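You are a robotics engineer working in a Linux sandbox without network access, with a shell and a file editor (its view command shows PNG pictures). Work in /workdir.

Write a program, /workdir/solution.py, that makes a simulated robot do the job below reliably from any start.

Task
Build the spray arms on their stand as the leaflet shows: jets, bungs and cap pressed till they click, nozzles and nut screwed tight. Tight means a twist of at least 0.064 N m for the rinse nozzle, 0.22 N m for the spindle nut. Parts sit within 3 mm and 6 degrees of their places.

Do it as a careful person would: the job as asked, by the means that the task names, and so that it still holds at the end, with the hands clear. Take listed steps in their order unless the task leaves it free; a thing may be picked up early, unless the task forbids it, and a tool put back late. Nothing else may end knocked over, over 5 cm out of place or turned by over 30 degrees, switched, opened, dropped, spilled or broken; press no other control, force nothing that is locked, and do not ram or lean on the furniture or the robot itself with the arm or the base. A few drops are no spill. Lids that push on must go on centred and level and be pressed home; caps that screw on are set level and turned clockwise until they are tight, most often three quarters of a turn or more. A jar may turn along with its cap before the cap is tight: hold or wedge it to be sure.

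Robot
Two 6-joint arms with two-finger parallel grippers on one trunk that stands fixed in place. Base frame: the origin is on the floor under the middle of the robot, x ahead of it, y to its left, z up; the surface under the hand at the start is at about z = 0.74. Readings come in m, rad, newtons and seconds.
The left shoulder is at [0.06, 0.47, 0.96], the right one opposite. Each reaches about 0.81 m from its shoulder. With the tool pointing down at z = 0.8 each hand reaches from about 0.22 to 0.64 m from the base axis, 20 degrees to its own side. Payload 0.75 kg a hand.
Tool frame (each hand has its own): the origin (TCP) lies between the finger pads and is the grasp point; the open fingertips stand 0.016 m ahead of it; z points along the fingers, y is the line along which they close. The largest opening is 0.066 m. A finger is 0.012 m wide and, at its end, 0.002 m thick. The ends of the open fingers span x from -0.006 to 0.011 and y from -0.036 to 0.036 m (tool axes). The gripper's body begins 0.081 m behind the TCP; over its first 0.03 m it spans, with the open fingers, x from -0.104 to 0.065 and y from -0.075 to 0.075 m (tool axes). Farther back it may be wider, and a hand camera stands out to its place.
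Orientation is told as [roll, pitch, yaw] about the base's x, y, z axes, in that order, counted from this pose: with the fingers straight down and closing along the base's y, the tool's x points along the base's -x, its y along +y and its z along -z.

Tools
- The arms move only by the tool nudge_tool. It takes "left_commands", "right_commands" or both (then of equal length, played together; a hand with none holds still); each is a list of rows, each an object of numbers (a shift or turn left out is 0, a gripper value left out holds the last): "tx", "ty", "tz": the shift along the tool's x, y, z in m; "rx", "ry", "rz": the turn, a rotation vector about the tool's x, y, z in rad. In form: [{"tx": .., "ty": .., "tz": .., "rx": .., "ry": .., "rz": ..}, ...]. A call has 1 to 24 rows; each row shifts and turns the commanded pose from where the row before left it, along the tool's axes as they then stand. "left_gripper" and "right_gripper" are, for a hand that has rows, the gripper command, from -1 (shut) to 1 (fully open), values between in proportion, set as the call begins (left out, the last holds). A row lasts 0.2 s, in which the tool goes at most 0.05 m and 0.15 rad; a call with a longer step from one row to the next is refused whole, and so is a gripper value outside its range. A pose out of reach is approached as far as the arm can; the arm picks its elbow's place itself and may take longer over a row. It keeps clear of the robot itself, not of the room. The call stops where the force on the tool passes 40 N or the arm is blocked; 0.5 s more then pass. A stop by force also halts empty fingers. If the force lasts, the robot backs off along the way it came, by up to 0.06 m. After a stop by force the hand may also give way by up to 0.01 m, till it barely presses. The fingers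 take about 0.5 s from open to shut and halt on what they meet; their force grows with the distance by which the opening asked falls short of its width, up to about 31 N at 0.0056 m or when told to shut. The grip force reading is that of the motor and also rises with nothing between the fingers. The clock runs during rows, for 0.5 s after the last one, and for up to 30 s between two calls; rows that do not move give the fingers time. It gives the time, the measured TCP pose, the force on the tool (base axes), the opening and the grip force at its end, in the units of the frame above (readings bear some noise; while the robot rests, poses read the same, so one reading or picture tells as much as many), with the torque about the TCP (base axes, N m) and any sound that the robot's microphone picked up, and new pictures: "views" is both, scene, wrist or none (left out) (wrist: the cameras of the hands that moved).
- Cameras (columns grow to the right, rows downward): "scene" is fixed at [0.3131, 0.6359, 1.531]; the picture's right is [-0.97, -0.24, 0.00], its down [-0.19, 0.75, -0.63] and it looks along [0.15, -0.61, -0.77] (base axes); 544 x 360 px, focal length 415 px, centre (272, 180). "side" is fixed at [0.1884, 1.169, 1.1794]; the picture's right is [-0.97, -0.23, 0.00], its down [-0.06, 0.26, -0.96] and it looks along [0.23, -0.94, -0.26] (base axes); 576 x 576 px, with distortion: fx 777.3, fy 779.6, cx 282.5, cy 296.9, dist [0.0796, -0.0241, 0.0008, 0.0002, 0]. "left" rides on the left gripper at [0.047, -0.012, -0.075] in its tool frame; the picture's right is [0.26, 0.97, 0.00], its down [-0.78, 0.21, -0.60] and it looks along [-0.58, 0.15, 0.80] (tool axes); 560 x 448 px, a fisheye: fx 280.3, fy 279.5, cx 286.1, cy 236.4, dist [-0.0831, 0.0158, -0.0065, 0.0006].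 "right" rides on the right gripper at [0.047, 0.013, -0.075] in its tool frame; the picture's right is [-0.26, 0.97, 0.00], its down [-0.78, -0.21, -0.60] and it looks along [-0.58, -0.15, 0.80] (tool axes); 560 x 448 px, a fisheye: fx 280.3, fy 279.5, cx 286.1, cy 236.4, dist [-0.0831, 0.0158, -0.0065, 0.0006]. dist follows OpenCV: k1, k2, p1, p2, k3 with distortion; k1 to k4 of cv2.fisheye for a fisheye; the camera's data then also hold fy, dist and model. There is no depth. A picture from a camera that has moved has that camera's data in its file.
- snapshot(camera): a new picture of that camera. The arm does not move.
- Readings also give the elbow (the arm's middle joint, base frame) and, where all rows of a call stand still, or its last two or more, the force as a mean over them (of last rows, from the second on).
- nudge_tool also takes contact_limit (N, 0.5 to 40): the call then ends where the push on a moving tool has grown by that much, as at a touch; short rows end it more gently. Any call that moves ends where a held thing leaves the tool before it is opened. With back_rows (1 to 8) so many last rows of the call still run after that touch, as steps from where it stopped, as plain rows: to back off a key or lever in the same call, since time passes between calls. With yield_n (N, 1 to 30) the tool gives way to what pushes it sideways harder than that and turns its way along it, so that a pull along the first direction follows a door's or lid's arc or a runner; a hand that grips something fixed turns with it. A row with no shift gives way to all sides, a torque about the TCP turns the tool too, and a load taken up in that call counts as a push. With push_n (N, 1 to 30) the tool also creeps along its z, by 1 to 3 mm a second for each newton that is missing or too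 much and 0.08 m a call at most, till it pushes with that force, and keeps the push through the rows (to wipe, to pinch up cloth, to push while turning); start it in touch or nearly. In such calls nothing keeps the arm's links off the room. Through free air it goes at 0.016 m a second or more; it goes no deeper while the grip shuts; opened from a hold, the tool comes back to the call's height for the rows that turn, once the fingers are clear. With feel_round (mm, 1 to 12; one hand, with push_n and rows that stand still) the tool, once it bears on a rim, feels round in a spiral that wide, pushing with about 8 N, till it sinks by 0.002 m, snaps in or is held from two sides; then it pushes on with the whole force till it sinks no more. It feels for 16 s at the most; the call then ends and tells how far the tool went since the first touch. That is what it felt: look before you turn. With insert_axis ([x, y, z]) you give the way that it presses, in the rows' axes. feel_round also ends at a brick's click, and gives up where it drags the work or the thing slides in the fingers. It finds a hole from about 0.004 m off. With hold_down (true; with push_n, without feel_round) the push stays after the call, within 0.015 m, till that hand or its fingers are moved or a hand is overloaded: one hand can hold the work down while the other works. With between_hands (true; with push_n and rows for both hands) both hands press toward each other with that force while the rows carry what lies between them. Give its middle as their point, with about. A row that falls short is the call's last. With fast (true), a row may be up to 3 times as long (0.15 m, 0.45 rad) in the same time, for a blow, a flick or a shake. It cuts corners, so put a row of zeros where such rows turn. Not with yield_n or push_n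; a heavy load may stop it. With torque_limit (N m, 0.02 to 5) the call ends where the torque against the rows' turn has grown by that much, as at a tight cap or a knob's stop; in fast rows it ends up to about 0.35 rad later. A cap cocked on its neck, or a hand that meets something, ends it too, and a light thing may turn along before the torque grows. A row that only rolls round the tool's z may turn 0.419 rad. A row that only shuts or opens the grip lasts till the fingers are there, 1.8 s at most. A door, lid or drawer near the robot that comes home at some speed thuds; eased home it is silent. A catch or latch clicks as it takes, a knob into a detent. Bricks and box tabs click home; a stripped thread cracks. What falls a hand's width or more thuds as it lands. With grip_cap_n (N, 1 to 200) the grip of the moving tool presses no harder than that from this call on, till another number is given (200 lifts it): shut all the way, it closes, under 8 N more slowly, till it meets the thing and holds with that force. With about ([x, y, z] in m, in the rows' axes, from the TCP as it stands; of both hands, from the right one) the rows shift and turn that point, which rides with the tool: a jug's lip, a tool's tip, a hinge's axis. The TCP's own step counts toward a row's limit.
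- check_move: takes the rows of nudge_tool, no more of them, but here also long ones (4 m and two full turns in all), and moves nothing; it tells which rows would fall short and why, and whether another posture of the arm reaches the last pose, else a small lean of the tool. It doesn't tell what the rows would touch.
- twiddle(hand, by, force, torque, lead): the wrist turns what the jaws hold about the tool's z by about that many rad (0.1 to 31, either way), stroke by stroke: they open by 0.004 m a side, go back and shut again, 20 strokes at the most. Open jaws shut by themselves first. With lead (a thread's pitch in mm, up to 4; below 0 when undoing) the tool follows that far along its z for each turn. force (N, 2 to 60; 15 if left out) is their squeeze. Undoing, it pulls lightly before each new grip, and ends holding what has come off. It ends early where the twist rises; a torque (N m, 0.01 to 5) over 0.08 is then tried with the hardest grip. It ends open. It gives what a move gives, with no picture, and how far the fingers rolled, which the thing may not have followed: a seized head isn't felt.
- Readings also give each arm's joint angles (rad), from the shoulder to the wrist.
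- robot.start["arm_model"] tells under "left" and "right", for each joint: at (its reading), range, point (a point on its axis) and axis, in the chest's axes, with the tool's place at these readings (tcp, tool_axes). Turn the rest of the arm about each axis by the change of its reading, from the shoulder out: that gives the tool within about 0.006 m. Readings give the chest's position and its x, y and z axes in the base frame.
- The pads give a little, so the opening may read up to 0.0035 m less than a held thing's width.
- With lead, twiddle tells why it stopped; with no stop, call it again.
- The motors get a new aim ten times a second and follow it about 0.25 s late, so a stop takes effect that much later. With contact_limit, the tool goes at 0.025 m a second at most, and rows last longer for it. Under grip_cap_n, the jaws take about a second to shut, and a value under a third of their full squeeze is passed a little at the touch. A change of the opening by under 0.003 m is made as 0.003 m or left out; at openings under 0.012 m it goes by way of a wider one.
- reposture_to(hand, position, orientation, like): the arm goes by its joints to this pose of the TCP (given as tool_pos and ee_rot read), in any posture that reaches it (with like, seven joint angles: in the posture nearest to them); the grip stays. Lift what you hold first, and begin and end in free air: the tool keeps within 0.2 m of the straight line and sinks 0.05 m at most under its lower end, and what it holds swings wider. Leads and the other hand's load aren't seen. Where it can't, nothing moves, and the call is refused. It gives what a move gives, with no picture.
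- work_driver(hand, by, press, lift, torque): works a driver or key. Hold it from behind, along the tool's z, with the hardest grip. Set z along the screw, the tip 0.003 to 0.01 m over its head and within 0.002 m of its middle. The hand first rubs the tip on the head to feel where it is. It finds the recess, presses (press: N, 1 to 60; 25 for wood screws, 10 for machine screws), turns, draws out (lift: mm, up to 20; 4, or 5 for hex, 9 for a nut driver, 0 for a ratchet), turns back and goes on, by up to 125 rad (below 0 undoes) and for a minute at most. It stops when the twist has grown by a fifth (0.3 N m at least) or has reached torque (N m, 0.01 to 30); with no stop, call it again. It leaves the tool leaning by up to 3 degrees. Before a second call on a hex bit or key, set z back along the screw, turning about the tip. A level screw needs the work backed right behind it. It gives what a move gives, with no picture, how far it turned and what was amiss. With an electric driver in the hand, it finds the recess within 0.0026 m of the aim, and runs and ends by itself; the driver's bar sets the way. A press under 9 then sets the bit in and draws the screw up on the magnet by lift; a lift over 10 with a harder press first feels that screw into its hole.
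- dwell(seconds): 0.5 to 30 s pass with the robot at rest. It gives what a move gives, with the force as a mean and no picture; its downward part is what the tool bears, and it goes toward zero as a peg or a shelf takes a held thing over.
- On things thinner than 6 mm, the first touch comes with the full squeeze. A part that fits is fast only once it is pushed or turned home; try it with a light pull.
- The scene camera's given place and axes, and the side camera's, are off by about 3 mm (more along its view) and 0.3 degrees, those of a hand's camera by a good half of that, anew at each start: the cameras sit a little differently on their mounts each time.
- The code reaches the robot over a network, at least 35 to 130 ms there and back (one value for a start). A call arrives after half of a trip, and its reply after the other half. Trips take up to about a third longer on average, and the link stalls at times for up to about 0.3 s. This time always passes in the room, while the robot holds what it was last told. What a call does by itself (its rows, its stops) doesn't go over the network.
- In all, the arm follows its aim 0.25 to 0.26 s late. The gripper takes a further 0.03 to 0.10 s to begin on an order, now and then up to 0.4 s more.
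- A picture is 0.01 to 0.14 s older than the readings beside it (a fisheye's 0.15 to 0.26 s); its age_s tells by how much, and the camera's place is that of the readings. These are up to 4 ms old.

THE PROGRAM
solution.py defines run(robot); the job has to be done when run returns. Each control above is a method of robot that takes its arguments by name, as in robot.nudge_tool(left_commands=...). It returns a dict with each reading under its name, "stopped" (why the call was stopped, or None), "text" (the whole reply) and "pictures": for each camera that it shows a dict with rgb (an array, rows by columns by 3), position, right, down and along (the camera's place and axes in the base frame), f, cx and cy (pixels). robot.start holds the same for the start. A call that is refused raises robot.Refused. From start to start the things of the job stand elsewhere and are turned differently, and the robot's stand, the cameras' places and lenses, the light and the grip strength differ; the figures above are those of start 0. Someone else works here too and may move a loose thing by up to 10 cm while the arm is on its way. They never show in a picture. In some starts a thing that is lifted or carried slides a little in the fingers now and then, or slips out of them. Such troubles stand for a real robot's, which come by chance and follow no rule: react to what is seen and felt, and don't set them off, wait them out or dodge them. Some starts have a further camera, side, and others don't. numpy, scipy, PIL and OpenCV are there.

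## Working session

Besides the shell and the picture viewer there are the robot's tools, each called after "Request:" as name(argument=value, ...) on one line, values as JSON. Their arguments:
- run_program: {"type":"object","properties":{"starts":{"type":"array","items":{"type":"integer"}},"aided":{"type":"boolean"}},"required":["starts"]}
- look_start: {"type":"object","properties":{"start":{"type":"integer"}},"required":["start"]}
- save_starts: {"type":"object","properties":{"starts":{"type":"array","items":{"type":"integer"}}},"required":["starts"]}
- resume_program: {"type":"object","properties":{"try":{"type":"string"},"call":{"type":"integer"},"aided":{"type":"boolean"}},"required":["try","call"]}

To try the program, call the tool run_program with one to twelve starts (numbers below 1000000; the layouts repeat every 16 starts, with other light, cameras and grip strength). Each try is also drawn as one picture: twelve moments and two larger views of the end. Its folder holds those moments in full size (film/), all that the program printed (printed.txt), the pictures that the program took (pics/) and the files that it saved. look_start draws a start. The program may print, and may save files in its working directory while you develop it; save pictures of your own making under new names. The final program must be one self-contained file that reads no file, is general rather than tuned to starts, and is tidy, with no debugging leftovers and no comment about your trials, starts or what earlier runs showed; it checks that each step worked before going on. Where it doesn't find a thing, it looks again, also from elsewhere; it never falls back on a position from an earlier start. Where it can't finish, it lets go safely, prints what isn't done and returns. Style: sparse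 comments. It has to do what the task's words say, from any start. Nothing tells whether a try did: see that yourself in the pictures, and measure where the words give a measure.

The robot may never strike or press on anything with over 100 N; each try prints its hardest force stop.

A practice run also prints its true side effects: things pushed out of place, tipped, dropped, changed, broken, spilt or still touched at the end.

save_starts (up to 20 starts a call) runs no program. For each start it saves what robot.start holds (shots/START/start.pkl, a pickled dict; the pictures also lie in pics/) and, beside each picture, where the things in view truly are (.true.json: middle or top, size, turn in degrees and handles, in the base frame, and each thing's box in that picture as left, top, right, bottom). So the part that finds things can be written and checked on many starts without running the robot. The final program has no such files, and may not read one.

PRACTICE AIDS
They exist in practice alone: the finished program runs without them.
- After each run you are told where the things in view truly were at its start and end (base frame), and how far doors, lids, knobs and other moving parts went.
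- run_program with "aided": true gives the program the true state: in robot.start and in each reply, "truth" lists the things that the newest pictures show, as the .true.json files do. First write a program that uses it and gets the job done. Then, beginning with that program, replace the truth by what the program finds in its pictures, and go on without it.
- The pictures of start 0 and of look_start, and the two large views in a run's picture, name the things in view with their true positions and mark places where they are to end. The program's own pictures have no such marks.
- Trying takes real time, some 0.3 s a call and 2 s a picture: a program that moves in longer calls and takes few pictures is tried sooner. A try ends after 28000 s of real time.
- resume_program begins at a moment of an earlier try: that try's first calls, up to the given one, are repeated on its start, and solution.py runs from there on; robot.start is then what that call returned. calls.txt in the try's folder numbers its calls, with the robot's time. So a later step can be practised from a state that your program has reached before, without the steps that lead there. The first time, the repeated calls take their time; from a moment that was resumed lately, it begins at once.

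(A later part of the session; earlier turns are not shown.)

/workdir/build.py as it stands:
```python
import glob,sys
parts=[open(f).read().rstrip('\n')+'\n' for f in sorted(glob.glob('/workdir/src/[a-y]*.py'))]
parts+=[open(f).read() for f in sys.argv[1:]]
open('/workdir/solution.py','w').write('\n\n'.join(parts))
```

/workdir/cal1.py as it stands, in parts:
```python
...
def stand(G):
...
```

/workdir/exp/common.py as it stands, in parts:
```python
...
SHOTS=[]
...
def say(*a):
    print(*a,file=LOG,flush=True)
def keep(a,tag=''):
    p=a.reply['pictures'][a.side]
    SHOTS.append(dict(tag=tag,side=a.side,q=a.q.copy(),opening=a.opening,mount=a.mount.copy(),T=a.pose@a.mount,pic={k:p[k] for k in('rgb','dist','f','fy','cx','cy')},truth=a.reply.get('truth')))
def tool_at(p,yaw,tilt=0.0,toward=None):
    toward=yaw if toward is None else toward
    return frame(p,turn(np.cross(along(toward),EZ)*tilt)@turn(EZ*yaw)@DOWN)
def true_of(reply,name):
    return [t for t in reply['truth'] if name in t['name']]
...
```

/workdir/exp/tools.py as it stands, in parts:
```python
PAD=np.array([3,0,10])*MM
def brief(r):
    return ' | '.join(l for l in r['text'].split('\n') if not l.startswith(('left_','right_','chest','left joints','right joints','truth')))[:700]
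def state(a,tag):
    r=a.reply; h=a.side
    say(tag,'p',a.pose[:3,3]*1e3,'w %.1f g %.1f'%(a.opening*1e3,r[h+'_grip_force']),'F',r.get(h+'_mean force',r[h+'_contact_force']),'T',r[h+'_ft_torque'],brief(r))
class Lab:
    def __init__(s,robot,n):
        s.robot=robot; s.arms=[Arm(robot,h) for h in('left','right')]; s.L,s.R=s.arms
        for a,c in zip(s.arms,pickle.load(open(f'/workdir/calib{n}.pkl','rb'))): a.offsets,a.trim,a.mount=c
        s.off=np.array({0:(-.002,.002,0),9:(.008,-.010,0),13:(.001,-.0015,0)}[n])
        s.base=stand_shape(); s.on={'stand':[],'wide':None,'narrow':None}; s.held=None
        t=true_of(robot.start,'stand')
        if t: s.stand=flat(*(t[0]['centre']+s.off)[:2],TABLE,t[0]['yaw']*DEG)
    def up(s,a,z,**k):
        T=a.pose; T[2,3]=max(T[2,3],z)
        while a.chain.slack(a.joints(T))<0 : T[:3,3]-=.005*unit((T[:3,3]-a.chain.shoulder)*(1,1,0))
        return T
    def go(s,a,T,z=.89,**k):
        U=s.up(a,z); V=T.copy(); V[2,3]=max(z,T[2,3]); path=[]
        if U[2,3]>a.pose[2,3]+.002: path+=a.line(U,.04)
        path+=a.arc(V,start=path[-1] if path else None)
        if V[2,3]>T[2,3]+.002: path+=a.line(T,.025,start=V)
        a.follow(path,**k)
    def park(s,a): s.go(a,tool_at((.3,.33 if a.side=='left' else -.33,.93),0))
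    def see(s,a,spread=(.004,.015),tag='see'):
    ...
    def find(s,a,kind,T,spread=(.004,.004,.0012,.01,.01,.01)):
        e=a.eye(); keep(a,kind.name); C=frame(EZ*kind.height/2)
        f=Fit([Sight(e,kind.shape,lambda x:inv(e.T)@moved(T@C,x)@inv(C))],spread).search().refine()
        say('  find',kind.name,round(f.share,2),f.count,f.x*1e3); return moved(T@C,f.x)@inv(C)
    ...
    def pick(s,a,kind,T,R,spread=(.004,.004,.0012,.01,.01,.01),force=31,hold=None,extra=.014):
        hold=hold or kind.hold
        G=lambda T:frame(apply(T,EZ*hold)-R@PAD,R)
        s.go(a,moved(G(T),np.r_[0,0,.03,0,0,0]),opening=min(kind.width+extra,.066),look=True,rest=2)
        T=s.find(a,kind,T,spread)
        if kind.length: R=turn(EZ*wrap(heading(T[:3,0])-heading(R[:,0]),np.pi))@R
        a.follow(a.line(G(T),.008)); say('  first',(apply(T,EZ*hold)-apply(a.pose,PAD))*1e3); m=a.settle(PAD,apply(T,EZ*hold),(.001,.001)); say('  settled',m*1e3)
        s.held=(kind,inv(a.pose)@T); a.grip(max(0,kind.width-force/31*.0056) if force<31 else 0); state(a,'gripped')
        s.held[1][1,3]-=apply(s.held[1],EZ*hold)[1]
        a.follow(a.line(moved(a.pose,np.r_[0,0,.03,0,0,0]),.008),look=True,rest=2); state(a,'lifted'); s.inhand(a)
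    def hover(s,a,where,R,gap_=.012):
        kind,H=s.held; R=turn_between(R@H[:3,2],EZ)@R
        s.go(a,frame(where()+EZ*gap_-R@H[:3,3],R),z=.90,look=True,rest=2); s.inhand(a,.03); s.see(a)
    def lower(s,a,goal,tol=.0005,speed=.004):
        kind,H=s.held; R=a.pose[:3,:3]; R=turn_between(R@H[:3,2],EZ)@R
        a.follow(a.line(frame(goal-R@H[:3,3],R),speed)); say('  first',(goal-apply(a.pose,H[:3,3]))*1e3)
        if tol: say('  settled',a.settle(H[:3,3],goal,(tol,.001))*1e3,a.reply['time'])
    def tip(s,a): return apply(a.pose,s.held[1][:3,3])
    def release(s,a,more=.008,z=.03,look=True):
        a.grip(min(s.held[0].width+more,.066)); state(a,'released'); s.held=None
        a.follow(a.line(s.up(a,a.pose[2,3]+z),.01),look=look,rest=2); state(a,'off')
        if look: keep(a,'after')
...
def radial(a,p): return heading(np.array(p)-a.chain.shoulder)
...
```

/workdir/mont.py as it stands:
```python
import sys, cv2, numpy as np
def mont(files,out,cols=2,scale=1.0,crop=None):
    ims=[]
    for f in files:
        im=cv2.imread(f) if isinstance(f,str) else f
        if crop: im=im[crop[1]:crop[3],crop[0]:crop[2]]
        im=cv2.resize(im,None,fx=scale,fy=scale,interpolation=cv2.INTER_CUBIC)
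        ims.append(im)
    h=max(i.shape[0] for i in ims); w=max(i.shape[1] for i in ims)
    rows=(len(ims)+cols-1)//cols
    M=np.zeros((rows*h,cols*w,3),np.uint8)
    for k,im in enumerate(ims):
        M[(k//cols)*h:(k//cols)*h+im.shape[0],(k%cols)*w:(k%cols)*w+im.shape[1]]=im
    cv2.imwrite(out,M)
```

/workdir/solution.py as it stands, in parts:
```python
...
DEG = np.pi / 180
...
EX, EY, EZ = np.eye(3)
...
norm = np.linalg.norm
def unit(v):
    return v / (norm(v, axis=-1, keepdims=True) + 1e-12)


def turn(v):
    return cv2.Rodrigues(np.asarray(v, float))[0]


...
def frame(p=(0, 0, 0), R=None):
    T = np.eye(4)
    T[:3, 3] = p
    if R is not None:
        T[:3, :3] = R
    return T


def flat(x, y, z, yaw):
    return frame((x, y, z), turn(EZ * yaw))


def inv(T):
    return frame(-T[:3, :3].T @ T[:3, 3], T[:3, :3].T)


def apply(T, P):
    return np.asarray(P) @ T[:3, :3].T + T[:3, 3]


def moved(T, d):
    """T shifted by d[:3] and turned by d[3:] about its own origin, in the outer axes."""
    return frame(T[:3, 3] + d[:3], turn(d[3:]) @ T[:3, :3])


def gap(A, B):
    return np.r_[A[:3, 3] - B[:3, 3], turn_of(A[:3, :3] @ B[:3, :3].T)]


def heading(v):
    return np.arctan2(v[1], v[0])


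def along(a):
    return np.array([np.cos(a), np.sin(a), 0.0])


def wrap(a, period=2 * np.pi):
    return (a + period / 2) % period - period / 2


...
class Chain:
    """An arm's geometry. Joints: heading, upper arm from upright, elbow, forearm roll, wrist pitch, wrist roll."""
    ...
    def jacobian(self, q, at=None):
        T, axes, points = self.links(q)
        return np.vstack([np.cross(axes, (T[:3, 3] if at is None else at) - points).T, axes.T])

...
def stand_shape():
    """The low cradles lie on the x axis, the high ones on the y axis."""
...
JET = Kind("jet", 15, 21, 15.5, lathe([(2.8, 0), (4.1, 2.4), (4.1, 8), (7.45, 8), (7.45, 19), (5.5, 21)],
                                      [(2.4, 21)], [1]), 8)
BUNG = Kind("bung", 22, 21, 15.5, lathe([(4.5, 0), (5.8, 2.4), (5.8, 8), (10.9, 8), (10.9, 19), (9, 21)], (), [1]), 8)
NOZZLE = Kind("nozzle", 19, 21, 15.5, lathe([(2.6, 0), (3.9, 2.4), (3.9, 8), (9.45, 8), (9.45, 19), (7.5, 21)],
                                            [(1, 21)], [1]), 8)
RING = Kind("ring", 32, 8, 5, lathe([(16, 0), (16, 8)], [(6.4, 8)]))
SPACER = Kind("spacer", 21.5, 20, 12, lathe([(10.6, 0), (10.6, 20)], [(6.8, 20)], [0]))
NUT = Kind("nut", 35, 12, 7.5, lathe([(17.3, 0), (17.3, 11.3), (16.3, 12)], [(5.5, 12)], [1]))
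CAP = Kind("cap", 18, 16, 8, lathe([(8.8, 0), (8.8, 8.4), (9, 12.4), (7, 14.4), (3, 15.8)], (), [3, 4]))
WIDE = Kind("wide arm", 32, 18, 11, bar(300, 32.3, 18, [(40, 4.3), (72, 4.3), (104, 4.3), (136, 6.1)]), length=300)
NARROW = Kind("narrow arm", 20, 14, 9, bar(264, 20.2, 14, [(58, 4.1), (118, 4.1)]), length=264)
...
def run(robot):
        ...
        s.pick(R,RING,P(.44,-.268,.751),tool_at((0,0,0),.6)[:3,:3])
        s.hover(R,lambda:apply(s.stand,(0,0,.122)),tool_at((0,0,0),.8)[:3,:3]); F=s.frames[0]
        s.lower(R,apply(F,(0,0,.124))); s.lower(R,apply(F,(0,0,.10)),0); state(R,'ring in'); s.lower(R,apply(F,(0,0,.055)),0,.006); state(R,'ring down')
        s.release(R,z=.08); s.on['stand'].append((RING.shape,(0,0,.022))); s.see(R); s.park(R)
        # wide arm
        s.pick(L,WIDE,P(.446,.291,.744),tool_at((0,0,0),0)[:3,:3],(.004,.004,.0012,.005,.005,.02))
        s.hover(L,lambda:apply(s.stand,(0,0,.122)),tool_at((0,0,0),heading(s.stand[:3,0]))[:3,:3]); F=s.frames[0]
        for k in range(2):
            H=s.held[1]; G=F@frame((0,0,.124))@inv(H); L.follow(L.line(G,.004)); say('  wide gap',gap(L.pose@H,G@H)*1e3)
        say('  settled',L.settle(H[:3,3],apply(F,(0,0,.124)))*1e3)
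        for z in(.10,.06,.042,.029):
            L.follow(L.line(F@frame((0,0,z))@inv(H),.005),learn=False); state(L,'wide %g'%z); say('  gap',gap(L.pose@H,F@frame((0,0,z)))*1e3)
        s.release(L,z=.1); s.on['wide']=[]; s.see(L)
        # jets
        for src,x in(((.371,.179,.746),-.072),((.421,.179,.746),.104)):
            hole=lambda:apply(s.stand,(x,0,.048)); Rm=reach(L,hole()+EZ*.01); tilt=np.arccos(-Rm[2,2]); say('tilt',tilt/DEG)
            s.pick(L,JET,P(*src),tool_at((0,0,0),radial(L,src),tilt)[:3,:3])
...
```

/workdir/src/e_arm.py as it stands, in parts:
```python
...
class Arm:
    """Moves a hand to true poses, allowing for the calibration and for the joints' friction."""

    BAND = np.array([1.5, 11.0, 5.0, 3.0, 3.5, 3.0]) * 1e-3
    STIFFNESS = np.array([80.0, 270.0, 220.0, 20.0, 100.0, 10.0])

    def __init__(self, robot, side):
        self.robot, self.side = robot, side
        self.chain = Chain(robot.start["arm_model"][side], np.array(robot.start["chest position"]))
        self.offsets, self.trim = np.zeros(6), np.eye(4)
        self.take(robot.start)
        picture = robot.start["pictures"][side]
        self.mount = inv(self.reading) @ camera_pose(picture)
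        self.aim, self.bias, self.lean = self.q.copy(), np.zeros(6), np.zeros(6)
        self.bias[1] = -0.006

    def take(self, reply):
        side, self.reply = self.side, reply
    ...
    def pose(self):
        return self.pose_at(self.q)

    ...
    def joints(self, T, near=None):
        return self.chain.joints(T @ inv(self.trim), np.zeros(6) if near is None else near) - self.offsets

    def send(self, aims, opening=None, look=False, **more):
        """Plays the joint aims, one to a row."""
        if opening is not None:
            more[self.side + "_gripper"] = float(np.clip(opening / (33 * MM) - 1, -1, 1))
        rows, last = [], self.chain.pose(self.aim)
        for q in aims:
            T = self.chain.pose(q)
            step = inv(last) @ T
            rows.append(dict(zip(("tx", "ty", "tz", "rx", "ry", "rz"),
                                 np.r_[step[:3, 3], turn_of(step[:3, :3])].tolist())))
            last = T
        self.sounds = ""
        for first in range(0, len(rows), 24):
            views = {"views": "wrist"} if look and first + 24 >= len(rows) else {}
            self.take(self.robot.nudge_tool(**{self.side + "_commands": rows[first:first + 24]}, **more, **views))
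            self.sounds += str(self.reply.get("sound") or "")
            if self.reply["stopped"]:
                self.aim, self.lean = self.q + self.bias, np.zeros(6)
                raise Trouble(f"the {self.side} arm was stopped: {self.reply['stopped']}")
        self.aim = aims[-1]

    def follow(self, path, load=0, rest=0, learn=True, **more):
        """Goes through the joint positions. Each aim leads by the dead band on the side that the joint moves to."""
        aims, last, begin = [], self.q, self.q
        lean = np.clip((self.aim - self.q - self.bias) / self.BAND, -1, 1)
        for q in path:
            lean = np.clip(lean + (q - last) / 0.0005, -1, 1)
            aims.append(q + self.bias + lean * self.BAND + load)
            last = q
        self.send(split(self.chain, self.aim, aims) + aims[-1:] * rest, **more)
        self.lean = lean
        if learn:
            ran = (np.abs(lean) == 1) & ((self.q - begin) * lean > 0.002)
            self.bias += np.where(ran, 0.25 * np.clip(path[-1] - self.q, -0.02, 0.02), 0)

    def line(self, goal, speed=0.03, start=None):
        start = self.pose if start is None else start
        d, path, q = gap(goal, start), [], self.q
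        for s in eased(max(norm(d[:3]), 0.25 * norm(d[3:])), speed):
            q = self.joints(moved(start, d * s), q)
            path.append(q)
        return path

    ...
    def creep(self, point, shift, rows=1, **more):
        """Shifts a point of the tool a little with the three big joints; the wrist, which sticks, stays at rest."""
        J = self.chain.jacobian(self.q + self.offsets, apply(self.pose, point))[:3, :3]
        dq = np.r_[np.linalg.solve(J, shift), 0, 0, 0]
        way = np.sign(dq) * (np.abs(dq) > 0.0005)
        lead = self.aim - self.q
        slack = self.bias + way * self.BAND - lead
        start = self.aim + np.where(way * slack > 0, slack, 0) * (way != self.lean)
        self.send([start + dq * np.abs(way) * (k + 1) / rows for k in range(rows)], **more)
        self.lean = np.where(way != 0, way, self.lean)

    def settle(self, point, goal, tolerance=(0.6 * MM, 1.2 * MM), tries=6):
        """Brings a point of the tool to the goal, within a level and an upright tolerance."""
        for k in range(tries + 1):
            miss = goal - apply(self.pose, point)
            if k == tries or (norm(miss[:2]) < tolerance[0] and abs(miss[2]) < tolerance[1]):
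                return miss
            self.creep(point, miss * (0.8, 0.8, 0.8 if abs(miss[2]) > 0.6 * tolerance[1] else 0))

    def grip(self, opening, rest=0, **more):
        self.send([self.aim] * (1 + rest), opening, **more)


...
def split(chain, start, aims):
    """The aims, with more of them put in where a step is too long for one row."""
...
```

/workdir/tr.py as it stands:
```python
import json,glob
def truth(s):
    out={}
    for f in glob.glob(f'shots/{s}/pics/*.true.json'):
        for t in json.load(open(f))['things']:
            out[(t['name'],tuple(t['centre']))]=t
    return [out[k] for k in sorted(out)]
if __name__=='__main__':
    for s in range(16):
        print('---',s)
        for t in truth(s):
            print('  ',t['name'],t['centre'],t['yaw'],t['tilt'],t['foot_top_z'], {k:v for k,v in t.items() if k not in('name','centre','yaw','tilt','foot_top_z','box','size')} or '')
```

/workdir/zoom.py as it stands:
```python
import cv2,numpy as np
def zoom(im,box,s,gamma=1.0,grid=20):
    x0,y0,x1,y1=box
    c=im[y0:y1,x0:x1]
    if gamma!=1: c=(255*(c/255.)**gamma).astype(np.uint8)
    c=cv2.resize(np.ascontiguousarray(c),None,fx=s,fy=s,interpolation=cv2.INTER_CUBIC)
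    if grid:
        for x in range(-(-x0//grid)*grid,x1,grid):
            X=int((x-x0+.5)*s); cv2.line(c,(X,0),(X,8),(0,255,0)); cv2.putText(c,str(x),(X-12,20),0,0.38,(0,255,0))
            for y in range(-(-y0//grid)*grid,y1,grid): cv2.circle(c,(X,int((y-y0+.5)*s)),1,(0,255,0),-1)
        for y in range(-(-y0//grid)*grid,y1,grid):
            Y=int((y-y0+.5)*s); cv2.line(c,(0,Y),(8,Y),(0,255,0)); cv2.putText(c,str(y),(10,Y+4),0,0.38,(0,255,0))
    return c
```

```bash
cd /workdir && cat > feas.py <<'E'
import numpy as np
from tr import truth
SH={'L':np.array([.06,.47]),'R':np.array([.06,-.47])}
TH=np.radians(np.arange(0,61,1.))
def tilt(p,h,dirs=None,swing=0):
    d=p-SH[h]; az=np.arctan2(d[1],d[0])
    best=99
    for a in ([az+swing] if dirs is None else dirs):
        w=d[None]-.21*np.sin(TH)[:,None]*np.array([np.cos(a),np.sin(a)]); ok=np.hypot(*w.T)<.59
        if ok.any(): best=min(best,np.degrees(TH[ok][0]))
    return best
def costs(x,y,a):
    c=np.array([x,y]); u=np.array([np.cos(a),np.sin(a)]); v=np.array([-u[1],u[0]])
    return dict(wide=tilt(c,'L',[a,a+np.pi]),narrow=tilt(c,'R',[a+np.pi/2,a-np.pi/2]),
      bung=max(tilt(c+u*k*.136,'L') for k in(-1,1)),bung2=max(min(tilt(c+u*k*.136,h) for h in 'LR') for k in(-1,1)),
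      noz=max(tilt(c+v*k*.118,'R') for k in(-1,1)),screw=max(min(tilt(c+v*k*.118,h,swing=.5) for h in 'LR') for k in(-1,1)),nut=min(tilt(c,h,swing=.5) for h in 'LR'))
def corners(x,y,a,hx,hy):
    R=np.array([[np.cos(a),-np.sin(a)],[np.sin(a),np.cos(a)]]); return np.array([x,y])+np.array([(1,1),(-1,1),(-1,-1),(1,-1)])*(hx,hy)@R.T
def sep(A,B):
    best=-1
    for P in(A,B):
        for i in range(2):
            n=P[i+1]-P[i]; n=n/np.hypot(*n); a,b=A@n,B@n; best=max(best,a.min()-b.max(),b.min()-a.max())
    return best
for s in range(16):
    T=truth(s); g=lambda n:[t for t in T if n in t['name']][0]
    st=g('stand'); w=g('wide'); n=g('narrow'); a0=np.radians(st['yaw'])
    ya=np.radians((w['yaw']+90)%180-90); yb=np.radians((n['yaw']+90)%180-90)
    L=corners(w['centre'][0],w['centre'][1]-.052,ya,.162,.099); R=corners(n['centre'][0],n['centre'][1]+.055,yb,.162,.099)
    edge=min(w['centre'][0],n['centre'][0])-.195
    out=[]
    for mode,das in(('T',[0]),('TR',np.radians(np.arange(-40,41,10)))):
        best=(999,)
        for da in das:
          for x in np.arange(edge+.10,.62,.01):
            for y in np.arange(-.14,.14,.01):
                S=corners(x,y,a0+da,.11,.11)
                if min(sep(S,L),sep(S,R))<.008: continue
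                c=costs(x,y,a0+da); m=max(c.values())+.05*sum(c.values())+5*abs(da)
                if m<best[0]: best=(m,round(x,2),round(y,2),round(np.degrees(da)),list(map(int,c.values())))
        out.append(best[1:])
    print(s,'stand',st['centre'][:2],st['yaw'],'edge %.3f'%edge,'gap %.3f %.3f'%(R[:,1].max(),L[:,1].min()),'now',list(map(int,costs(*st['centre'][:2],a0).values())),*[str(o).replace('np.float64','') for o in out])
E
python3 feas.py
```

```text
0 stand [0.46, -0.044] -90.0 edge 0.245 gap -0.233 0.140 now [23, 0, 56, 0, 23, 27, 0] ((0.34), (0.02), 0, [0, 0, 18, 0, 13, 5, 0]) ((0.34), (-0.03), -40, [0, 0, 13, 0, 0, 0, 0])
1 stand [0.57, 0.019] -111.0 edge 0.345 gap -0.183 0.181 now [99, 99, 46, 16, 57, 99, 31] ((0.45), (0.0), 0, [11, 19, 27, 0, 18, 21, 6]) ((0.45), (0.01), -40, [23, 23, 14, 14, 23, 0, 4])
2 stand [0.465, 0.033] -95.0 edge 0.245 gap -0.183 0.181 now [3, 33, 29, 0, 38, 34, 2] ((0.34), (0.03), 0, [0, 0, 13, 0, 13, 5, 0]) ((0.34), (0.0), -40, [0, 0, 2, 0, 0, 0, 0])
3 stand [0.492, -0.065] 6.0 edge 0.240 gap -0.233 0.124 now [99, 1, 59, 34, 23, 1, 1] ((0.34), (-0.02), 0, [0, 0, 12, 9, 11, 0, 0]) ((0.34), (-0.03), 20, [0, 0, 2, 2, 1, 0, 0])
4 stand [0.48, -0.089] 34.0 edge 0.245 gap -0.283 0.094 now [99, 0, 38, 33, 2, 0, 0] ((0.34), (-0.07), 0, [99, 0, 14, 6, 0, 0, 0]) ((0.34), (-0.05), -20, [4, 0, 14, 8, 1, 0, 0])
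5 stand [0.485, 0.006] 175.0 edge 0.236 gap -0.183 0.151 now [16, 18, 44, 41, 45, 0, 13] ((0.34), (-0.01), 0, [0, 0, 14, 6, 16, 0, 0]) ((0.34), (-0.02), 40, [0, 0, 1, 0, 0, 0, 0])
6 stand [0.503, -0.014] -62.0 edge 0.295 gap -0.183 0.181 now [20, 14, 99, 5, 50, 36, 14] ((0.4), (0.02), 0, [0, 2, 31, 0, 32, 1, 0]) ((0.4), (0.03), -40, [0, 10, 17, 0, 19, 19, 0])
7 stand [0.472, -0.025] -85.0 edge 0.245 gap -0.233 0.131 now [19, 7, 54, 0, 32, 38, 6] ((0.34), (0.0), 0, [0, 0, 24, 0, 11, 7, 0]) ((0.34), (-0.01), -20, [0, 0, 20, 0, 0, 0, 0])
8 stand [0.504, 0.077] 6.0 edge 0.295 gap -0.133 0.231 now [2, 99, 29, 29, 99, 12, 1] ((0.4), (0.0), 0, [0, 0, 18, 18, 23, 0, 0]) ((0.4), (0.03), 30, [0, 11, 0, 0, 18, 0, 0])
9 stand [0.493, -0.007] 9.0 edge 0.239 gap -0.183 0.181 now [33, 22, 41, 41, 36, 0, 14] ((0.34), (-0.02), 0, [0, 0, 10, 10, 10, 0, 0]) ((0.34), (-0.01), 30, [0, 0, 1, 0, 0, 0, 0])
10 stand [0.582, -0.014] -89.0 edge 0.337 gap -0.188 0.181 now [99, 44, 99, 10, 99, 99, 36] ((0.44), (0.02), 0, [0, 13, 31, 0, 31, 26, 0]) ((0.44), (-0.01), -30, [17, 9, 24, 0, 11, 12, 2])
11 stand [0.502, -0.026] -87.0 edge 0.245 gap -0.233 0.122 now [29, 14, 99, 0, 38, 47, 12] ((0.34), (0.0), 0, [0, 0, 24, 0, 10, 8, 0]) ((0.34), (-0.04), -40, [0, 0, 17, 0, 0, 0, 0])
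12 stand [0.543, -0.031] -90.0 edge 0.290 gap -0.235 0.131 now [51, 26, 99, 5, 48, 99, 21] ((0.39), (0.01), 0, [0, 0, 26, 0, 19, 17, 0]) ((0.39), (-0.04), -40, [21, 0, 20, 0, 0, 0, 0])
13 stand [0.514, -0.058] -83.0 edge 0.245 gap -0.233 0.131 now [40, 8, 99, 0, 36, 44, 8] ((0.34), (0.0), 0, [0, 0, 25, 0, 11, 6, 0]) ((0.34), (-0.03), -40, [0, 0, 17, 0, 0, 0, 0])
14 stand [0.483, -0.019] -10.0 edge 0.245 gap -0.233 0.138 now [22, 10, 53, 33, 39, 0, 9] ((0.34), (-0.01), 0, [0, 0, 19, 5, 18, 0, 0]) ((0.34), (-0.03), 40, [0, 0, 1, 1, 0, 0, 0])
15 stand [0.611, -0.085] -93.0 edge 0.345 gap -0.283 0.062 now [99, 32, 99, 31, 59, 99, 28] ((0.45), (-0.06), 0, [25, 0, 57, 0, 16, 18, 0]) ((0.45), (-0.06), 0, [25, 0, 57, 0, 16, 18, 0])
```

```bash
cd /workdir && python3 - <<'E'
import re
s=open('src/e_arm.py').read()
s=s.replace("""        self.bias[1] = -0.006
""","""        self.bias[1] = -0.006
        self.weight = 0.0
""")
s=s.replace("""    def send(self, aims""","""    def give(self, q, force, point=(0, 0, 0)):
        \"\"\"How far the joints' aims have to lead for a point of the tool to push with this force.\"\"\"
        return force @ self.chain.jacobian(q, apply(self.chain.pose(q), point))[:3] / self.STIFFNESS

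    def lead(self, q):
        return self.bias + (self.give(q, EZ * self.weight) if self.weight else 0)

    def send(self, aims""")
s=s.replace("self.aim, self.lean = self.q + self.bias, np.zeros(6)","self.aim, self.lean = self.q + self.lead(self.q), np.zeros(6)")
s=s.replace("def follow(self, path, load=0, rest=0","def follow(self, path, rest=0")
s=s.replace("(self.aim - self.q - self.bias) / self.BAND","(self.aim - self.q - self.lead(self.q)) / self.BAND")
s=s.replace("q + self.bias + lean * self.BAND + load","q + self.lead(q) + lean * self.BAND")
s=s.replace("""        lead = self.aim - self.q
        slack = self.bias + way * self.BAND - lead
""","""        slack = self.q + self.lead(self.q) + way * self.BAND - self.aim
""")
open('src/e_arm.py','w').write(s)
s=open('exp/tools.py').read()
s=s.replace("""        t=true_of(robot.start,'stand')
""","""        t=true_of(robot.start,'stand'); s.truth=robot.start['truth']; s.n=n
""")
s=s.replace("""    def up(s,a""","""    def save(s):
        d={k:v for k,v in s.__dict__.items() if k not in('robot','arms','L','R','base')}
        d['held']=s.held and (s.held[0].name,s.held[1]); d['on']={k:v and [(NAME[id(sh)],p) for sh,p in v] for k,v in s.on.items()}
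        A=[{k:(v.__dict__ if k=='chain' else v) for k,v in a.__dict__.items() if k not in('robot',)} for a in s.arms]
        pickle.dump((d,A),open('state.pkl','wb')); pickle.dump(SHOTS,open('shots.pkl','wb'))
    @staticmethod
    def load(robot,run):
        d,A=pickle.load(open(f'/workdir/runs/{run}/state.pkl','rb')); s=Lab.__new__(Lab); s.__dict__.update(d); s.robot=robot; s.arms=[]; s.base=stand_shape()
        s.held=s.held and (KINDS[s.held[0]],s.held[1]); s.on={k:v and [(KINDS[n].shape,p) for n,p in v] for k,v in s.on.items()}
        for x in A:
            a=Arm.__new__(Arm); a.__dict__.update(x); a.chain=Chain.__new__(Chain); a.chain.__dict__.update(x['chain']); a.robot=robot; s.arms.append(a)
        s.L,s.R=s.arms; return s
    def things(s,name): return [frame(np.array([*t['centre'][:2],t['foot_top_z'][0]])+s.off,turn(EZ*wrap(t['yaw']*DEG,np.pi))) for t in s.truth if name in t['name'] and t['tilt']<5]
    def up(s,a""")
s=s.replace("class Lab:","KINDS={k.name:k for k in(JET,BUNG,NOZZLE,RING,SPACER,NUT,CAP,WIDE,NARROW)}; NAME={id(k.shape):k.name for k in KINDS.values()}\nclass Lab:")
s=s.replace("""        s.held[1][1,3]-=""","""        a.weight={'wide arm':4.6,'narrow arm':2.0}.get(kind.name,0)
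        s.held[1][1,3]-=""")
s=s.replace("state(a,'released'); s.held=None","state(a,'released'); s.held=None; a.weight=0")
s=s.replace("""'T',r[h+'_ft_torque'],brief(r))""","""'T',r[h+'_ft_torque'],'lead',np.round((a.aim-a.q)*1e3),brief(r)); STATES.append((a.side,a.q.copy(),a.aim.copy(),r[h+'_contact_force'],r[h+'_ft_torque'],tag)); pickle.dump(STATES,open('states.pkl','wb'))""")
s="STATES=[]\n"+s
s+='''
def which(robot):
    c=true_of(robot.start,'stand')[0]['centre']; return {460:0,493:9,514:13}[round(c[0]*1e3)]
def reach_along(a,p,way,least=0):
    for tilt in np.arange(least,1,.02):
        for w in (way,way+np.pi):
            T=tool_at(p,w,tilt); T[:3,3]-=T[:3,:3]@PAD
            if a.chain.slack(a.joints(T))>.1 and along(w)@along(radial(a,p))>-.2: return T[:3,:3]
def haul(s,a,goal):
    F=12
    for k in range(9):
        p=apply(a.pose,PAD); miss=(goal-p)*(1,1,0)
        if norm(miss)<.005: break
        step=min(norm(miss),.03); d=unit(miss); T=frame(p+d*step+EZ*(goal-p)[2]-s.Rh@PAD,s.Rh); q=a.joints(T,a.q); aim=q+a.bias+a.give(q,d*F,PAD)
        a.send(split(a.chain,a.aim,[a.aim+(aim-a.aim)*t for t in(.25,.5,.75,1,1)])); got=(apply(a.pose,PAD)-p)@d; state(a,'haul %.0f %.0f F %.0f'%(step*1e3,got*1e3,F))
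        F=np.clip(F+250*(step-got),5,28)
    a.follow([a.q]*2,learn=False); state(a,'relaxed')
'''
open('exp/tools.py','w').write(s)
E
cat > exp/e4.py <<'E'
def run(robot):
    s=Lab(robot,which(robot)); L,R=s.arms
    try:
        s.park(L)
        k=min(range(4),key=lambda k:along(heading(s.stand[:3,0])+k*np.pi/2)[0]); loc=along(k*np.pi/2)*.08925+EZ*(.055 if k%2 else .022)
        c=apply(s.stand,loc); Rm=reach_along(R,c+EZ*.06,heading(s.stand[:3,0])+(k+1)*np.pi/2); s.Rh=Rm
        s.go(R,frame(c+EZ*.06-Rm@PAD,Rm),opening=.026,look=True,rest=2); F=s.see(R)[0]; c=apply(F,loc)
        R.follow(R.line(frame(c-Rm@PAD,Rm),.015)); R.grip(0); state(R,'cradle')
        haul(s,R,c+(np.array([.365,-.01,0])-F[:3,3])*(1,1,0))
        s.stand[:2,3]+=(apply(R.pose,PAD)-c)[:2]
        R.grip(.026); R.follow(R.line(moved(R.pose,np.r_[0,0,.075,0,0,0])),look=True,rest=2); s.see(R,(.008,.06)); s.see(R);say('stand',s.stand[:2,3],heading(s.stand[:3,0])/DEG)
        ring=max(s.things('ring'),key=lambda T:T[1,3]); top=lambda:apply(s.stand,(0,0,.122))
        s.pick(R,RING,ring,tool_at((0,0,0),.6)[:3,:3])
        s.hover(R,top,tool_at((0,0,0),.8)[:3,:3]); F=s.frames[0]
        s.lower(R,apply(F,(0,0,.124))); s.lower(R,apply(F,(0,0,.097))); state(R,'ring in'); s.lower(R,apply(F,(0,0,.085)),0,.004); state(R,'ring past')
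        if s.tip(R)[2]<F[2,3]+.089: s.lower(R,apply(F,(0,0,.045)),0,.008)
        s.release(R,z=.09); s.on['stand'].append((RING.shape,(0,0,.022))); F=s.see(R)[0]; s.find(R,RING,F@frame((0,0,.023)),(.0005,.0005,.003,.03,.03,.01)); s.park(R)
        Rm=reach_along(L,top()+EZ*.02,heading(s.stand[:3,0])); tilt=np.arccos(-Rm[2,2]); say('tilt',tilt/DEG); T=s.things('wide')[0]
        s.pick(L,WIDE,T,tool_at((0,0,0),heading(T[:3,0]),tilt)[:3,:3],(.004,.004,.0012,.005,.005,.02))
        s.hover(L,top,Rm); F=s.frames[0]; H=s.held[1]
        if (L.pose@H)[:3,0]@F[:3,0]<0: H=H@flat(0,0,0,np.pi); s.held=(WIDE,H)
        for z in(.125,.098):
            L.follow(L.line(F@frame((0,0,z))@inv(H),.005)); say('  wide gap',gap(L.pose@H,F@frame((0,0,z)))*1e3); state(L,'wide')
            say('  settled',L.settle(H[:3,3],apply(F,(0,0,z)))*1e3); state(L,'wide')
        L.follow(L.line(F@frame((0,0,.084))@inv(H),.004),learn=False,look=True,rest=2); state(L,'wide step'); say('  gap',gap(L.pose@H,F)*1e3); keep(L,'step')
    finally: s.save()
E
python3 build.py exp/common.py exp/tools.py exp/e4.py && python3 -c "import ast;ast.parse(open('solution.py').read())"
```

```text
(no output)
```

Request:
run_program(starts=[0,9,13], aided=true)

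```text
start 0: the program crashed; ended at 13 s after 5 calls; force stops 0; side effects: sa stand is still touched; picture: runs/009_start0/film.png
truly, at the start (base frame, m): spindle stand middle [0.46, -0.044, 0.801], turned -90.0 degrees; wide wash arm middle [0.446, 0.291, 0.753], turned 0.0 degrees; narrow rinse arm middle [0.44, -0.387, 0.751], turned 0.0 degrees; bearing ring middle [0.44, -0.268, 0.755], turned 90.0 degrees; bearing ring middle [0.44, -0.322, 0.755], turned 90.0 degrees; spacer sleeve middle [0.366, -0.335, 0.754], turned 13.0 degrees; wash jet middle [0.333, 0.218, 0.751], turned -66.0 degrees; wash jet middle [0.371, 0.179, 0.756], turned 90.0 degrees; wash jet middle [0.4, 0.249, 0.751], turned -153.0 degrees; wash jet middle [0.421, 0.179, 0.756], turned 90.0 degrees; wash jet middle [0.45, 0.223, 0.751], turned -123.0 degrees; wash jet middle [0.471, 0.179, 0.756], turned 90.0 degrees; end bung middle [0.508, 0.24, 0.754], turned -103.0 degrees; end bung middle [0.524, 0.112, 0.75], turned 56.0 degrees; rinse nozzle middle [0.284, -0.188, 0.75], turned 81.0 degrees; rinse nozzle middle [0.385, -0.449, 0.749], turned -178.0 degrees
truly, at the end (base frame, m): spindle stand middle [0.453, -0.043, 0.801], turned -91.0 degrees; wide wash arm middle [0.446, 0.291, 0.753], turned 0.0 degrees; narrow rinse arm middle [0.44, -0.387, 0.751], turned 0.0 degrees; bearing ring middle [0.44, -0.268, 0.755], turned 90.0 degrees; bearing ring middle [0.44, -0.322, 0.755], turned 90.0 degrees; spacer sleeve middle [0.366, -0.335, 0.754], turned 13.0 degrees; wash jet middle [0.333, 0.218, 0.751], turned -66.0 degrees; wash jet middle [0.371, 0.179, 0.756], turned 90.0 degrees; wash jet middle [0.4, 0.249, 0.751], turned -153.0 degrees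; wash jet middle [0.421, 0.179, 0.756], turned 90.0 degrees; wash jet middle [0.45, 0.223, 0.751], turned -123.0 degrees; wash jet middle [0.471, 0.179, 0.756], turned 90.0 degrees; end bung middle [0.508, 0.24, 0.754], turned -103.0 degrees; end bung middle [0.524, 0.112, 0.75], turned 56.0 degrees; rinse nozzle middle [0.284, -0.188, 0.75], turned 81.0 degrees; rinse nozzle middle [0.385, -0.449, 0.749], turned -178.0 degrees
Traceback (most recent call last):
  File "solution.py", line 882, in run
    haul(s,R,c+(np.array([.365,-.01,0])-F[:3,3])*(1,1,0))
    ~~~~^^^^^^^^^^^^^^^^^^^^^^^^^^^^^^^^^^^^^^^^^^^^^^^^^
  File "solution.py", line 869, in haul
    a.send(split(a.chain,a.aim,[a.aim+(aim-a.aim)*t for t in(.25,.5,.75,1,1)])); got=(apply(a.pose,PAD)-p)@d; state(a,'haul %.0f %.0f F %.0f'%(step*1e3,got*1e3,F))
    ~~~~~~^^^^^^^^^^^^^^^^^^^^^^^^^^^^^^^^^^^^^^^^^^^^^^^^^^^^^^^^^^^^^^^^^^^^^
  File "solution.py", line 491, in send
    raise Trouble(f"the {self.side} arm was stopped: {self.reply['stopped']}")
<run_path>.Trouble: the right arm was stopped: stopped in row 5 (right hand): the arm was blocked; the commanded pose is now the measured one

start 9: the program crashed; ended at 15 s after 7 calls; force stops 0; side effects: sa stand is still touched; picture: runs/009_start9/film.png
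truly, at the start (base frame, m): spindle stand middle [0.493, -0.007, 0.801], turned 9.0 degrees; wide wash arm middle [0.44, 0.332, 0.753], turned 0.0 degrees; narrow rinse arm middle [0.434, -0.34, 0.751], turned -1.0 degrees; bearing ring middle [0.435, -0.221, 0.755], turned 89.0 degrees; bearing ring middle [0.435, -0.275, 0.755], turned 89.0 degrees; spacer sleeve middle [0.504, -0.165, 0.75], turned -171.0 degrees; wash jet middle [0.467, 0.394, 0.747], turned 14.0 degrees; wash jet middle [0.365, 0.22, 0.756], turned 90.0 degrees; wash jet middle [0.415, 0.265, 0.756], turned 90.0 degrees; wash jet middle [0.415, 0.22, 0.756], turned 90.0 degrees; wash jet middle [0.463, 0.292, 0.751], turned 8.0 degrees; wash jet middle [0.465, 0.22, 0.756], turned 90.0 degrees; end bung middle [0.52, 0.265, 0.756], turned 90.0 degrees; end bung middle [0.527, 0.193, 0.754], turned -164.0 degrees; rinse nozzle middle [0.401, -0.421, 0.75], turned 157.0 degrees; rinse nozzle middle [0.395, -0.161, 0.75], turned -148.0 degrees
truly, at the end (base frame, m): spindle stand middle [0.463, -0.012, 0.801], turned 8.0 degrees; wide wash arm middle [0.44, 0.332, 0.753], turned 0.0 degrees; narrow rinse arm middle [0.434, -0.34, 0.751], turned -1.0 degrees; bearing ring middle [0.435, -0.221, 0.755], turned 89.0 degrees; bearing ring middle [0.435, -0.275, 0.755], turned 89.0 degrees; spacer sleeve middle [0.504, -0.165, 0.75], turned -171.0 degrees; wash jet middle [0.467, 0.394, 0.747], turned 14.0 degrees; wash jet middle [0.365, 0.22, 0.756], turned 90.0 degrees; wash jet middle [0.415, 0.265, 0.756], turned 90.0 degrees; wash jet middle [0.415, 0.22, 0.756], turned 90.0 degrees; wash jet middle [0.463, 0.292, 0.751], turned 8.0 degrees; wash jet middle [0.465, 0.22, 0.756], turned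 90.0 degrees; end bung middle [0.52, 0.265, 0.756], turned 90.0 degrees; end bung middle [0.527, 0.193, 0.754], turned -164.0 degrees; rinse nozzle middle [0.401, -0.421, 0.75], turned 157.0 degrees; rinse nozzle middle [0.395, -0.161, 0.75], turned -148.0 degrees
Traceback (most recent call last):
  File "solution.py", line 882, in run
    haul(s,R,c+(np.array([.365,-.01,0])-F[:3,3])*(1,1,0))
    ~~~~^^^^^^^^^^^^^^^^^^^^^^^^^^^^^^^^^^^^^^^^^^^^^^^^^
  File "solution.py", line 869, in haul
    a.send(split(a.chain,a.aim,[a.aim+(aim-a.aim)*t for t in(.25,.5,.75,1,1)])); got=(apply(a.pose,PAD)-p)@d; state(a,'haul %.0f %.0f F %.0f'%(step*1e3,got*1e3,F))
    ~~~~~~^^^^^^^^^^^^^^^^^^^^^^^^^^^^^^^^^^^^^^^^^^^^^^^^^^^^^^^^^^^^^^^^^^^^^
  File "solution.py", line 491, in send
    raise Trouble(f"the {self.side} arm was stopped: {self.reply['stopped']}")
<run_path>.Trouble: the right arm was stopped: stopped in row 5 (right hand): the arm was blocked; the commanded pose is now the measured one

start 13: the program crashed; ended at 14 s after 6 calls; force stops 0; side effects: sa stand is still touched; picture: runs/009_start13/film.png
truly, at the start (base frame, m): spindle stand middle [0.514, -0.058, 0.801], turned -83.0 degrees; wide wash arm middle [0.44, 0.282, 0.753], turned 0.0 degrees; narrow rinse arm middle [0.44, -0.387, 0.751], turned 0.0 degrees; bearing ring middle [0.44, -0.268, 0.755], turned 90.0 degrees; bearing ring middle [0.44, -0.322, 0.755], turned 90.0 degrees; spacer sleeve middle [0.327, -0.332, 0.754], turned -11.0 degrees; wash jet middle [0.365, 0.215, 0.756], turned 90.0 degrees; wash jet middle [0.365, 0.17, 0.756], turned 90.0 degrees; wash jet middle [0.471, 0.356, 0.747], turned 100.0 degrees; wash jet middle [0.415, 0.17, 0.756], turned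 90.0 degrees; wash jet middle [0.358, 0.349, 0.75], turned 83.0 degrees; wash jet middle [0.465, 0.17, 0.756], turned 90.0 degrees; end bung middle [0.52, 0.215, 0.756], turned 90.0 degrees; end bung middle [0.519, 0.098, 0.75], turned 56.0 degrees; rinse nozzle middle [0.36, -0.473, 0.75], turned 169.0 degrees; rinse nozzle middle [0.395, -0.21, 0.75], turned -14.0 degrees
truly, at the end (base frame, m): spindle stand middle [0.49, -0.057, 0.801], turned -86.0 degrees; wide wash arm middle [0.44, 0.282, 0.753], turned 0.0 degrees; narrow rinse arm middle [0.44, -0.387, 0.751], turned 0.0 degrees; bearing ring middle [0.44, -0.268, 0.755], turned 90.0 degrees; bearing ring middle [0.44, -0.322, 0.755], turned 90.0 degrees; spacer sleeve middle [0.327, -0.332, 0.754], turned -11.0 degrees; wash jet middle [0.365, 0.215, 0.756], turned 90.0 degrees; wash jet middle [0.365, 0.17, 0.756], turned 90.0 degrees; wash jet middle [0.471, 0.356, 0.747], turned 100.0 degrees; wash jet middle [0.415, 0.17, 0.756], turned 90.0 degrees; wash jet middle [0.358, 0.349, 0.75], turned 83.0 degrees; wash jet middle [0.465, 0.17, 0.756], turned 90.0 degrees; end bung middle [0.52, 0.215, 0.756], turned 90.0 degrees; end bung middle [0.519, 0.098, 0.75], turned 56.0 degrees; rinse nozzle middle [0.36, -0.473, 0.75], turned 169.0 degrees; rinse nozzle middle [0.395, -0.21, 0.75], turned -14.0 degrees
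Traceback (most recent call last):
  File "solution.py", line 882, in run
    haul(s,R,c+(np.array([.365,-.01,0])-F[:3,3])*(1,1,0))
    ~~~~^^^^^^^^^^^^^^^^^^^^^^^^^^^^^^^^^^^^^^^^^^^^^^^^^
  File "solution.py", line 869, in haul
    a.send(split(a.chain,a.aim,[a.aim+(aim-a.aim)*t for t in(.25,.5,.75,1,1)])); got=(apply(a.pose,PAD)-p)@d; state(a,'haul %.0f %.0f F %.0f'%(step*1e3,got*1e3,F))
    ~~~~~~^^^^^^^^^^^^^^^^^^^^^^^^^^^^^^^^^^^^^^^^^^^^^^^^^^^^^^^^^^^^^^^^^^^^^
  File "solution.py", line 491, in send
    raise Trouble(f"the {self.side} arm was stopped: {self.reply['stopped']}")
<run_path>.Trouble: the right arm was stopped: stopped in row 4 (right hand): the arm was blocked; the commanded pose is now the measured one
```

```bash
cd /workdir && for s in 0 9 13; do cat runs/009_start$s/log.txt | cut -c1-260; done; ls runs/006_start0
```

```text
  see 0.89 471 [ 0.76 -0.44  1.34  0.88 -1.03  4.97  0.    0.    0.    0.    0.    0.  ]
cradle p [367.85 -39.89 803.87] w 11.8 g 30.8 F [-2.01, -2.63, 3.81] T [-0.01, 0.08, -0.03] lead [  1.   5.   5.   3. -11.  -0.] time: 11.0
  see 0.87 354 [ 0.18 -1.09 -0.04  2.52  0.82 16.5   0.    0.    0.    0.    0.    0.  ]
cradle p [412.44 -25.39 773.35] w 12.1 g 28.0 F [-2.57, -2.93, 4.5] T [0.13, -0.05, -0.02] lead [-5.  3. 11. -2. -8. -9.] time: 12.2
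haul 30 16 F 12 p [396.88 -29.34 774.14] w 12.1 g 27.8 F [19.7, 3.8, -2.4] T [0.31, -0.43, 0.37] lead [113.  -5.  25.  44.  16.  37.] time: 13.8
  see 0.88 471 [-0.78  0.53  0.02 -0.92 -1.35 -1.17  0.    0.    0.    0.    0.    0.  ]
cradle p [426.51 -68.18 804.33] w 11.8 g 33.0 F [-0.59, -0.38, 7.13] T [-0.22, 0.11, -0.02] lead [ 1.  2. 11.  1. -9.  3.] time: 10.9
haul 30 14 F 12 p [413.16 -66.7  805.06] w 12.1 g 33.4 F [21.5, 1.4, 0.0] T [-0.3, -0.61, 0.25] lead [125.  -9.  19.  55.  15.  38.] time: 12.5
calls.txt
film
film.png
log.pkl
pics
printed.txt
solution.py
```

```bash
cd /workdir && cat > t6.py <<'E'
from dev import *
st=pickle.load(open('shots/0/start.pkl','rb'))
ch={h:Chain(st['arm_model'][h],np.array(st['chest position'])) for h in('left','right')}
for run in sys.argv[1:]:
    for side,q,aim,F,T,tag in pickle.load(open(f'runs/{run}/states.pkl','rb')):
        tau=-ch[side].jacobian(q).T@np.r_[F,T]; print(tag[:14].ljust(14),'lead',np.round((aim-q)*1e3),'tau',np.round(tau,2),'lag',np.round(gap(ch[side].pose(aim),ch[side].pose(q))*1e3))
E
python3 t6.py 009_start9 009_start13
```

```text
cradle         lead [-5.  3. 11. -2. -8. -9.] tau [ 0.29  1.42 -0.51  0.05 -1.12 -0.01] lag [ 1. -4. -5. -6.  2.  4.]
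haul 30 16 F 1 lead [113.  -5.  25.  44.  16.  37.] tau [7.24 1.94 4.6  2.6  3.62 0.42] lag [-65.  30.  -3.  -9.  56.  61.]
cradle         lead [ 1.  2. 11.  1. -9.  3.] tau [ 0.02  3.79  1.82  0.04 -0.25 -0.02] lag [-2. -1. -4. -2.  3. -2.]
haul 30 14 F 1 lead [125.  -9.  19.  55.  15.  38.] tau [7.95 2.57 5.11 3.35 3.39 0.27] lag [-65.  41.   1.  10.  57.  66.]
```

```bash
cd /workdir && python3 - <<'E'
s=open('src/e_arm.py').read()
s=s.replace("[80.0, 270.0, 220.0, 20.0, 100.0, 10.0]","[68.0, 270.0, 220.0, 60.0, 130.0, 12.0]")
open('src/e_arm.py','w').write(s)
s=open('exp/tools.py').read()
s=s[:s.index("def haul")]+'''def haul(s,a,goal):
    F=8
    for k in range(12):
        p=apply(a.pose,PAD); miss=(goal-p)*(1,1,0)
        if norm(miss)<.005: break
        step=min(norm(miss),.025); d=unit(miss); T=frame(p+d*step+EZ*(goal-p)[2]-s.Rh@PAD,s.Rh); q=a.joints(T,a.q); aim=q+a.bias+a.give(q,d*F+EZ*(9+2*(s.n==0)),PAD)
        try: a.send(split(a.chain,a.aim,[a.aim+(aim-a.aim)*t for t in(.3,.6,1)]))
        except Trouble as e: say(e)
        got=(apply(a.pose,PAD)-p)@d; state(a,'haul %.0f %.0f F %.0f'%(step*1e3,got*1e3,F))
        F=np.clip(F+150*(step-got),3,14)
    a.follow([a.q]*2,learn=False); state(a,'relaxed')
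'''
open('exp/tools.py','w').write(s)
s=open('exp/e4.py').read()
s=s.replace("    finally: s.save()","    except Trouble as e: say(e)\n    finally: s.save()")
open('exp/e4.py','w').write(s)
E
python3 build.py exp/common.py exp/tools.py exp/e4.py
```

```text
(no output)
```

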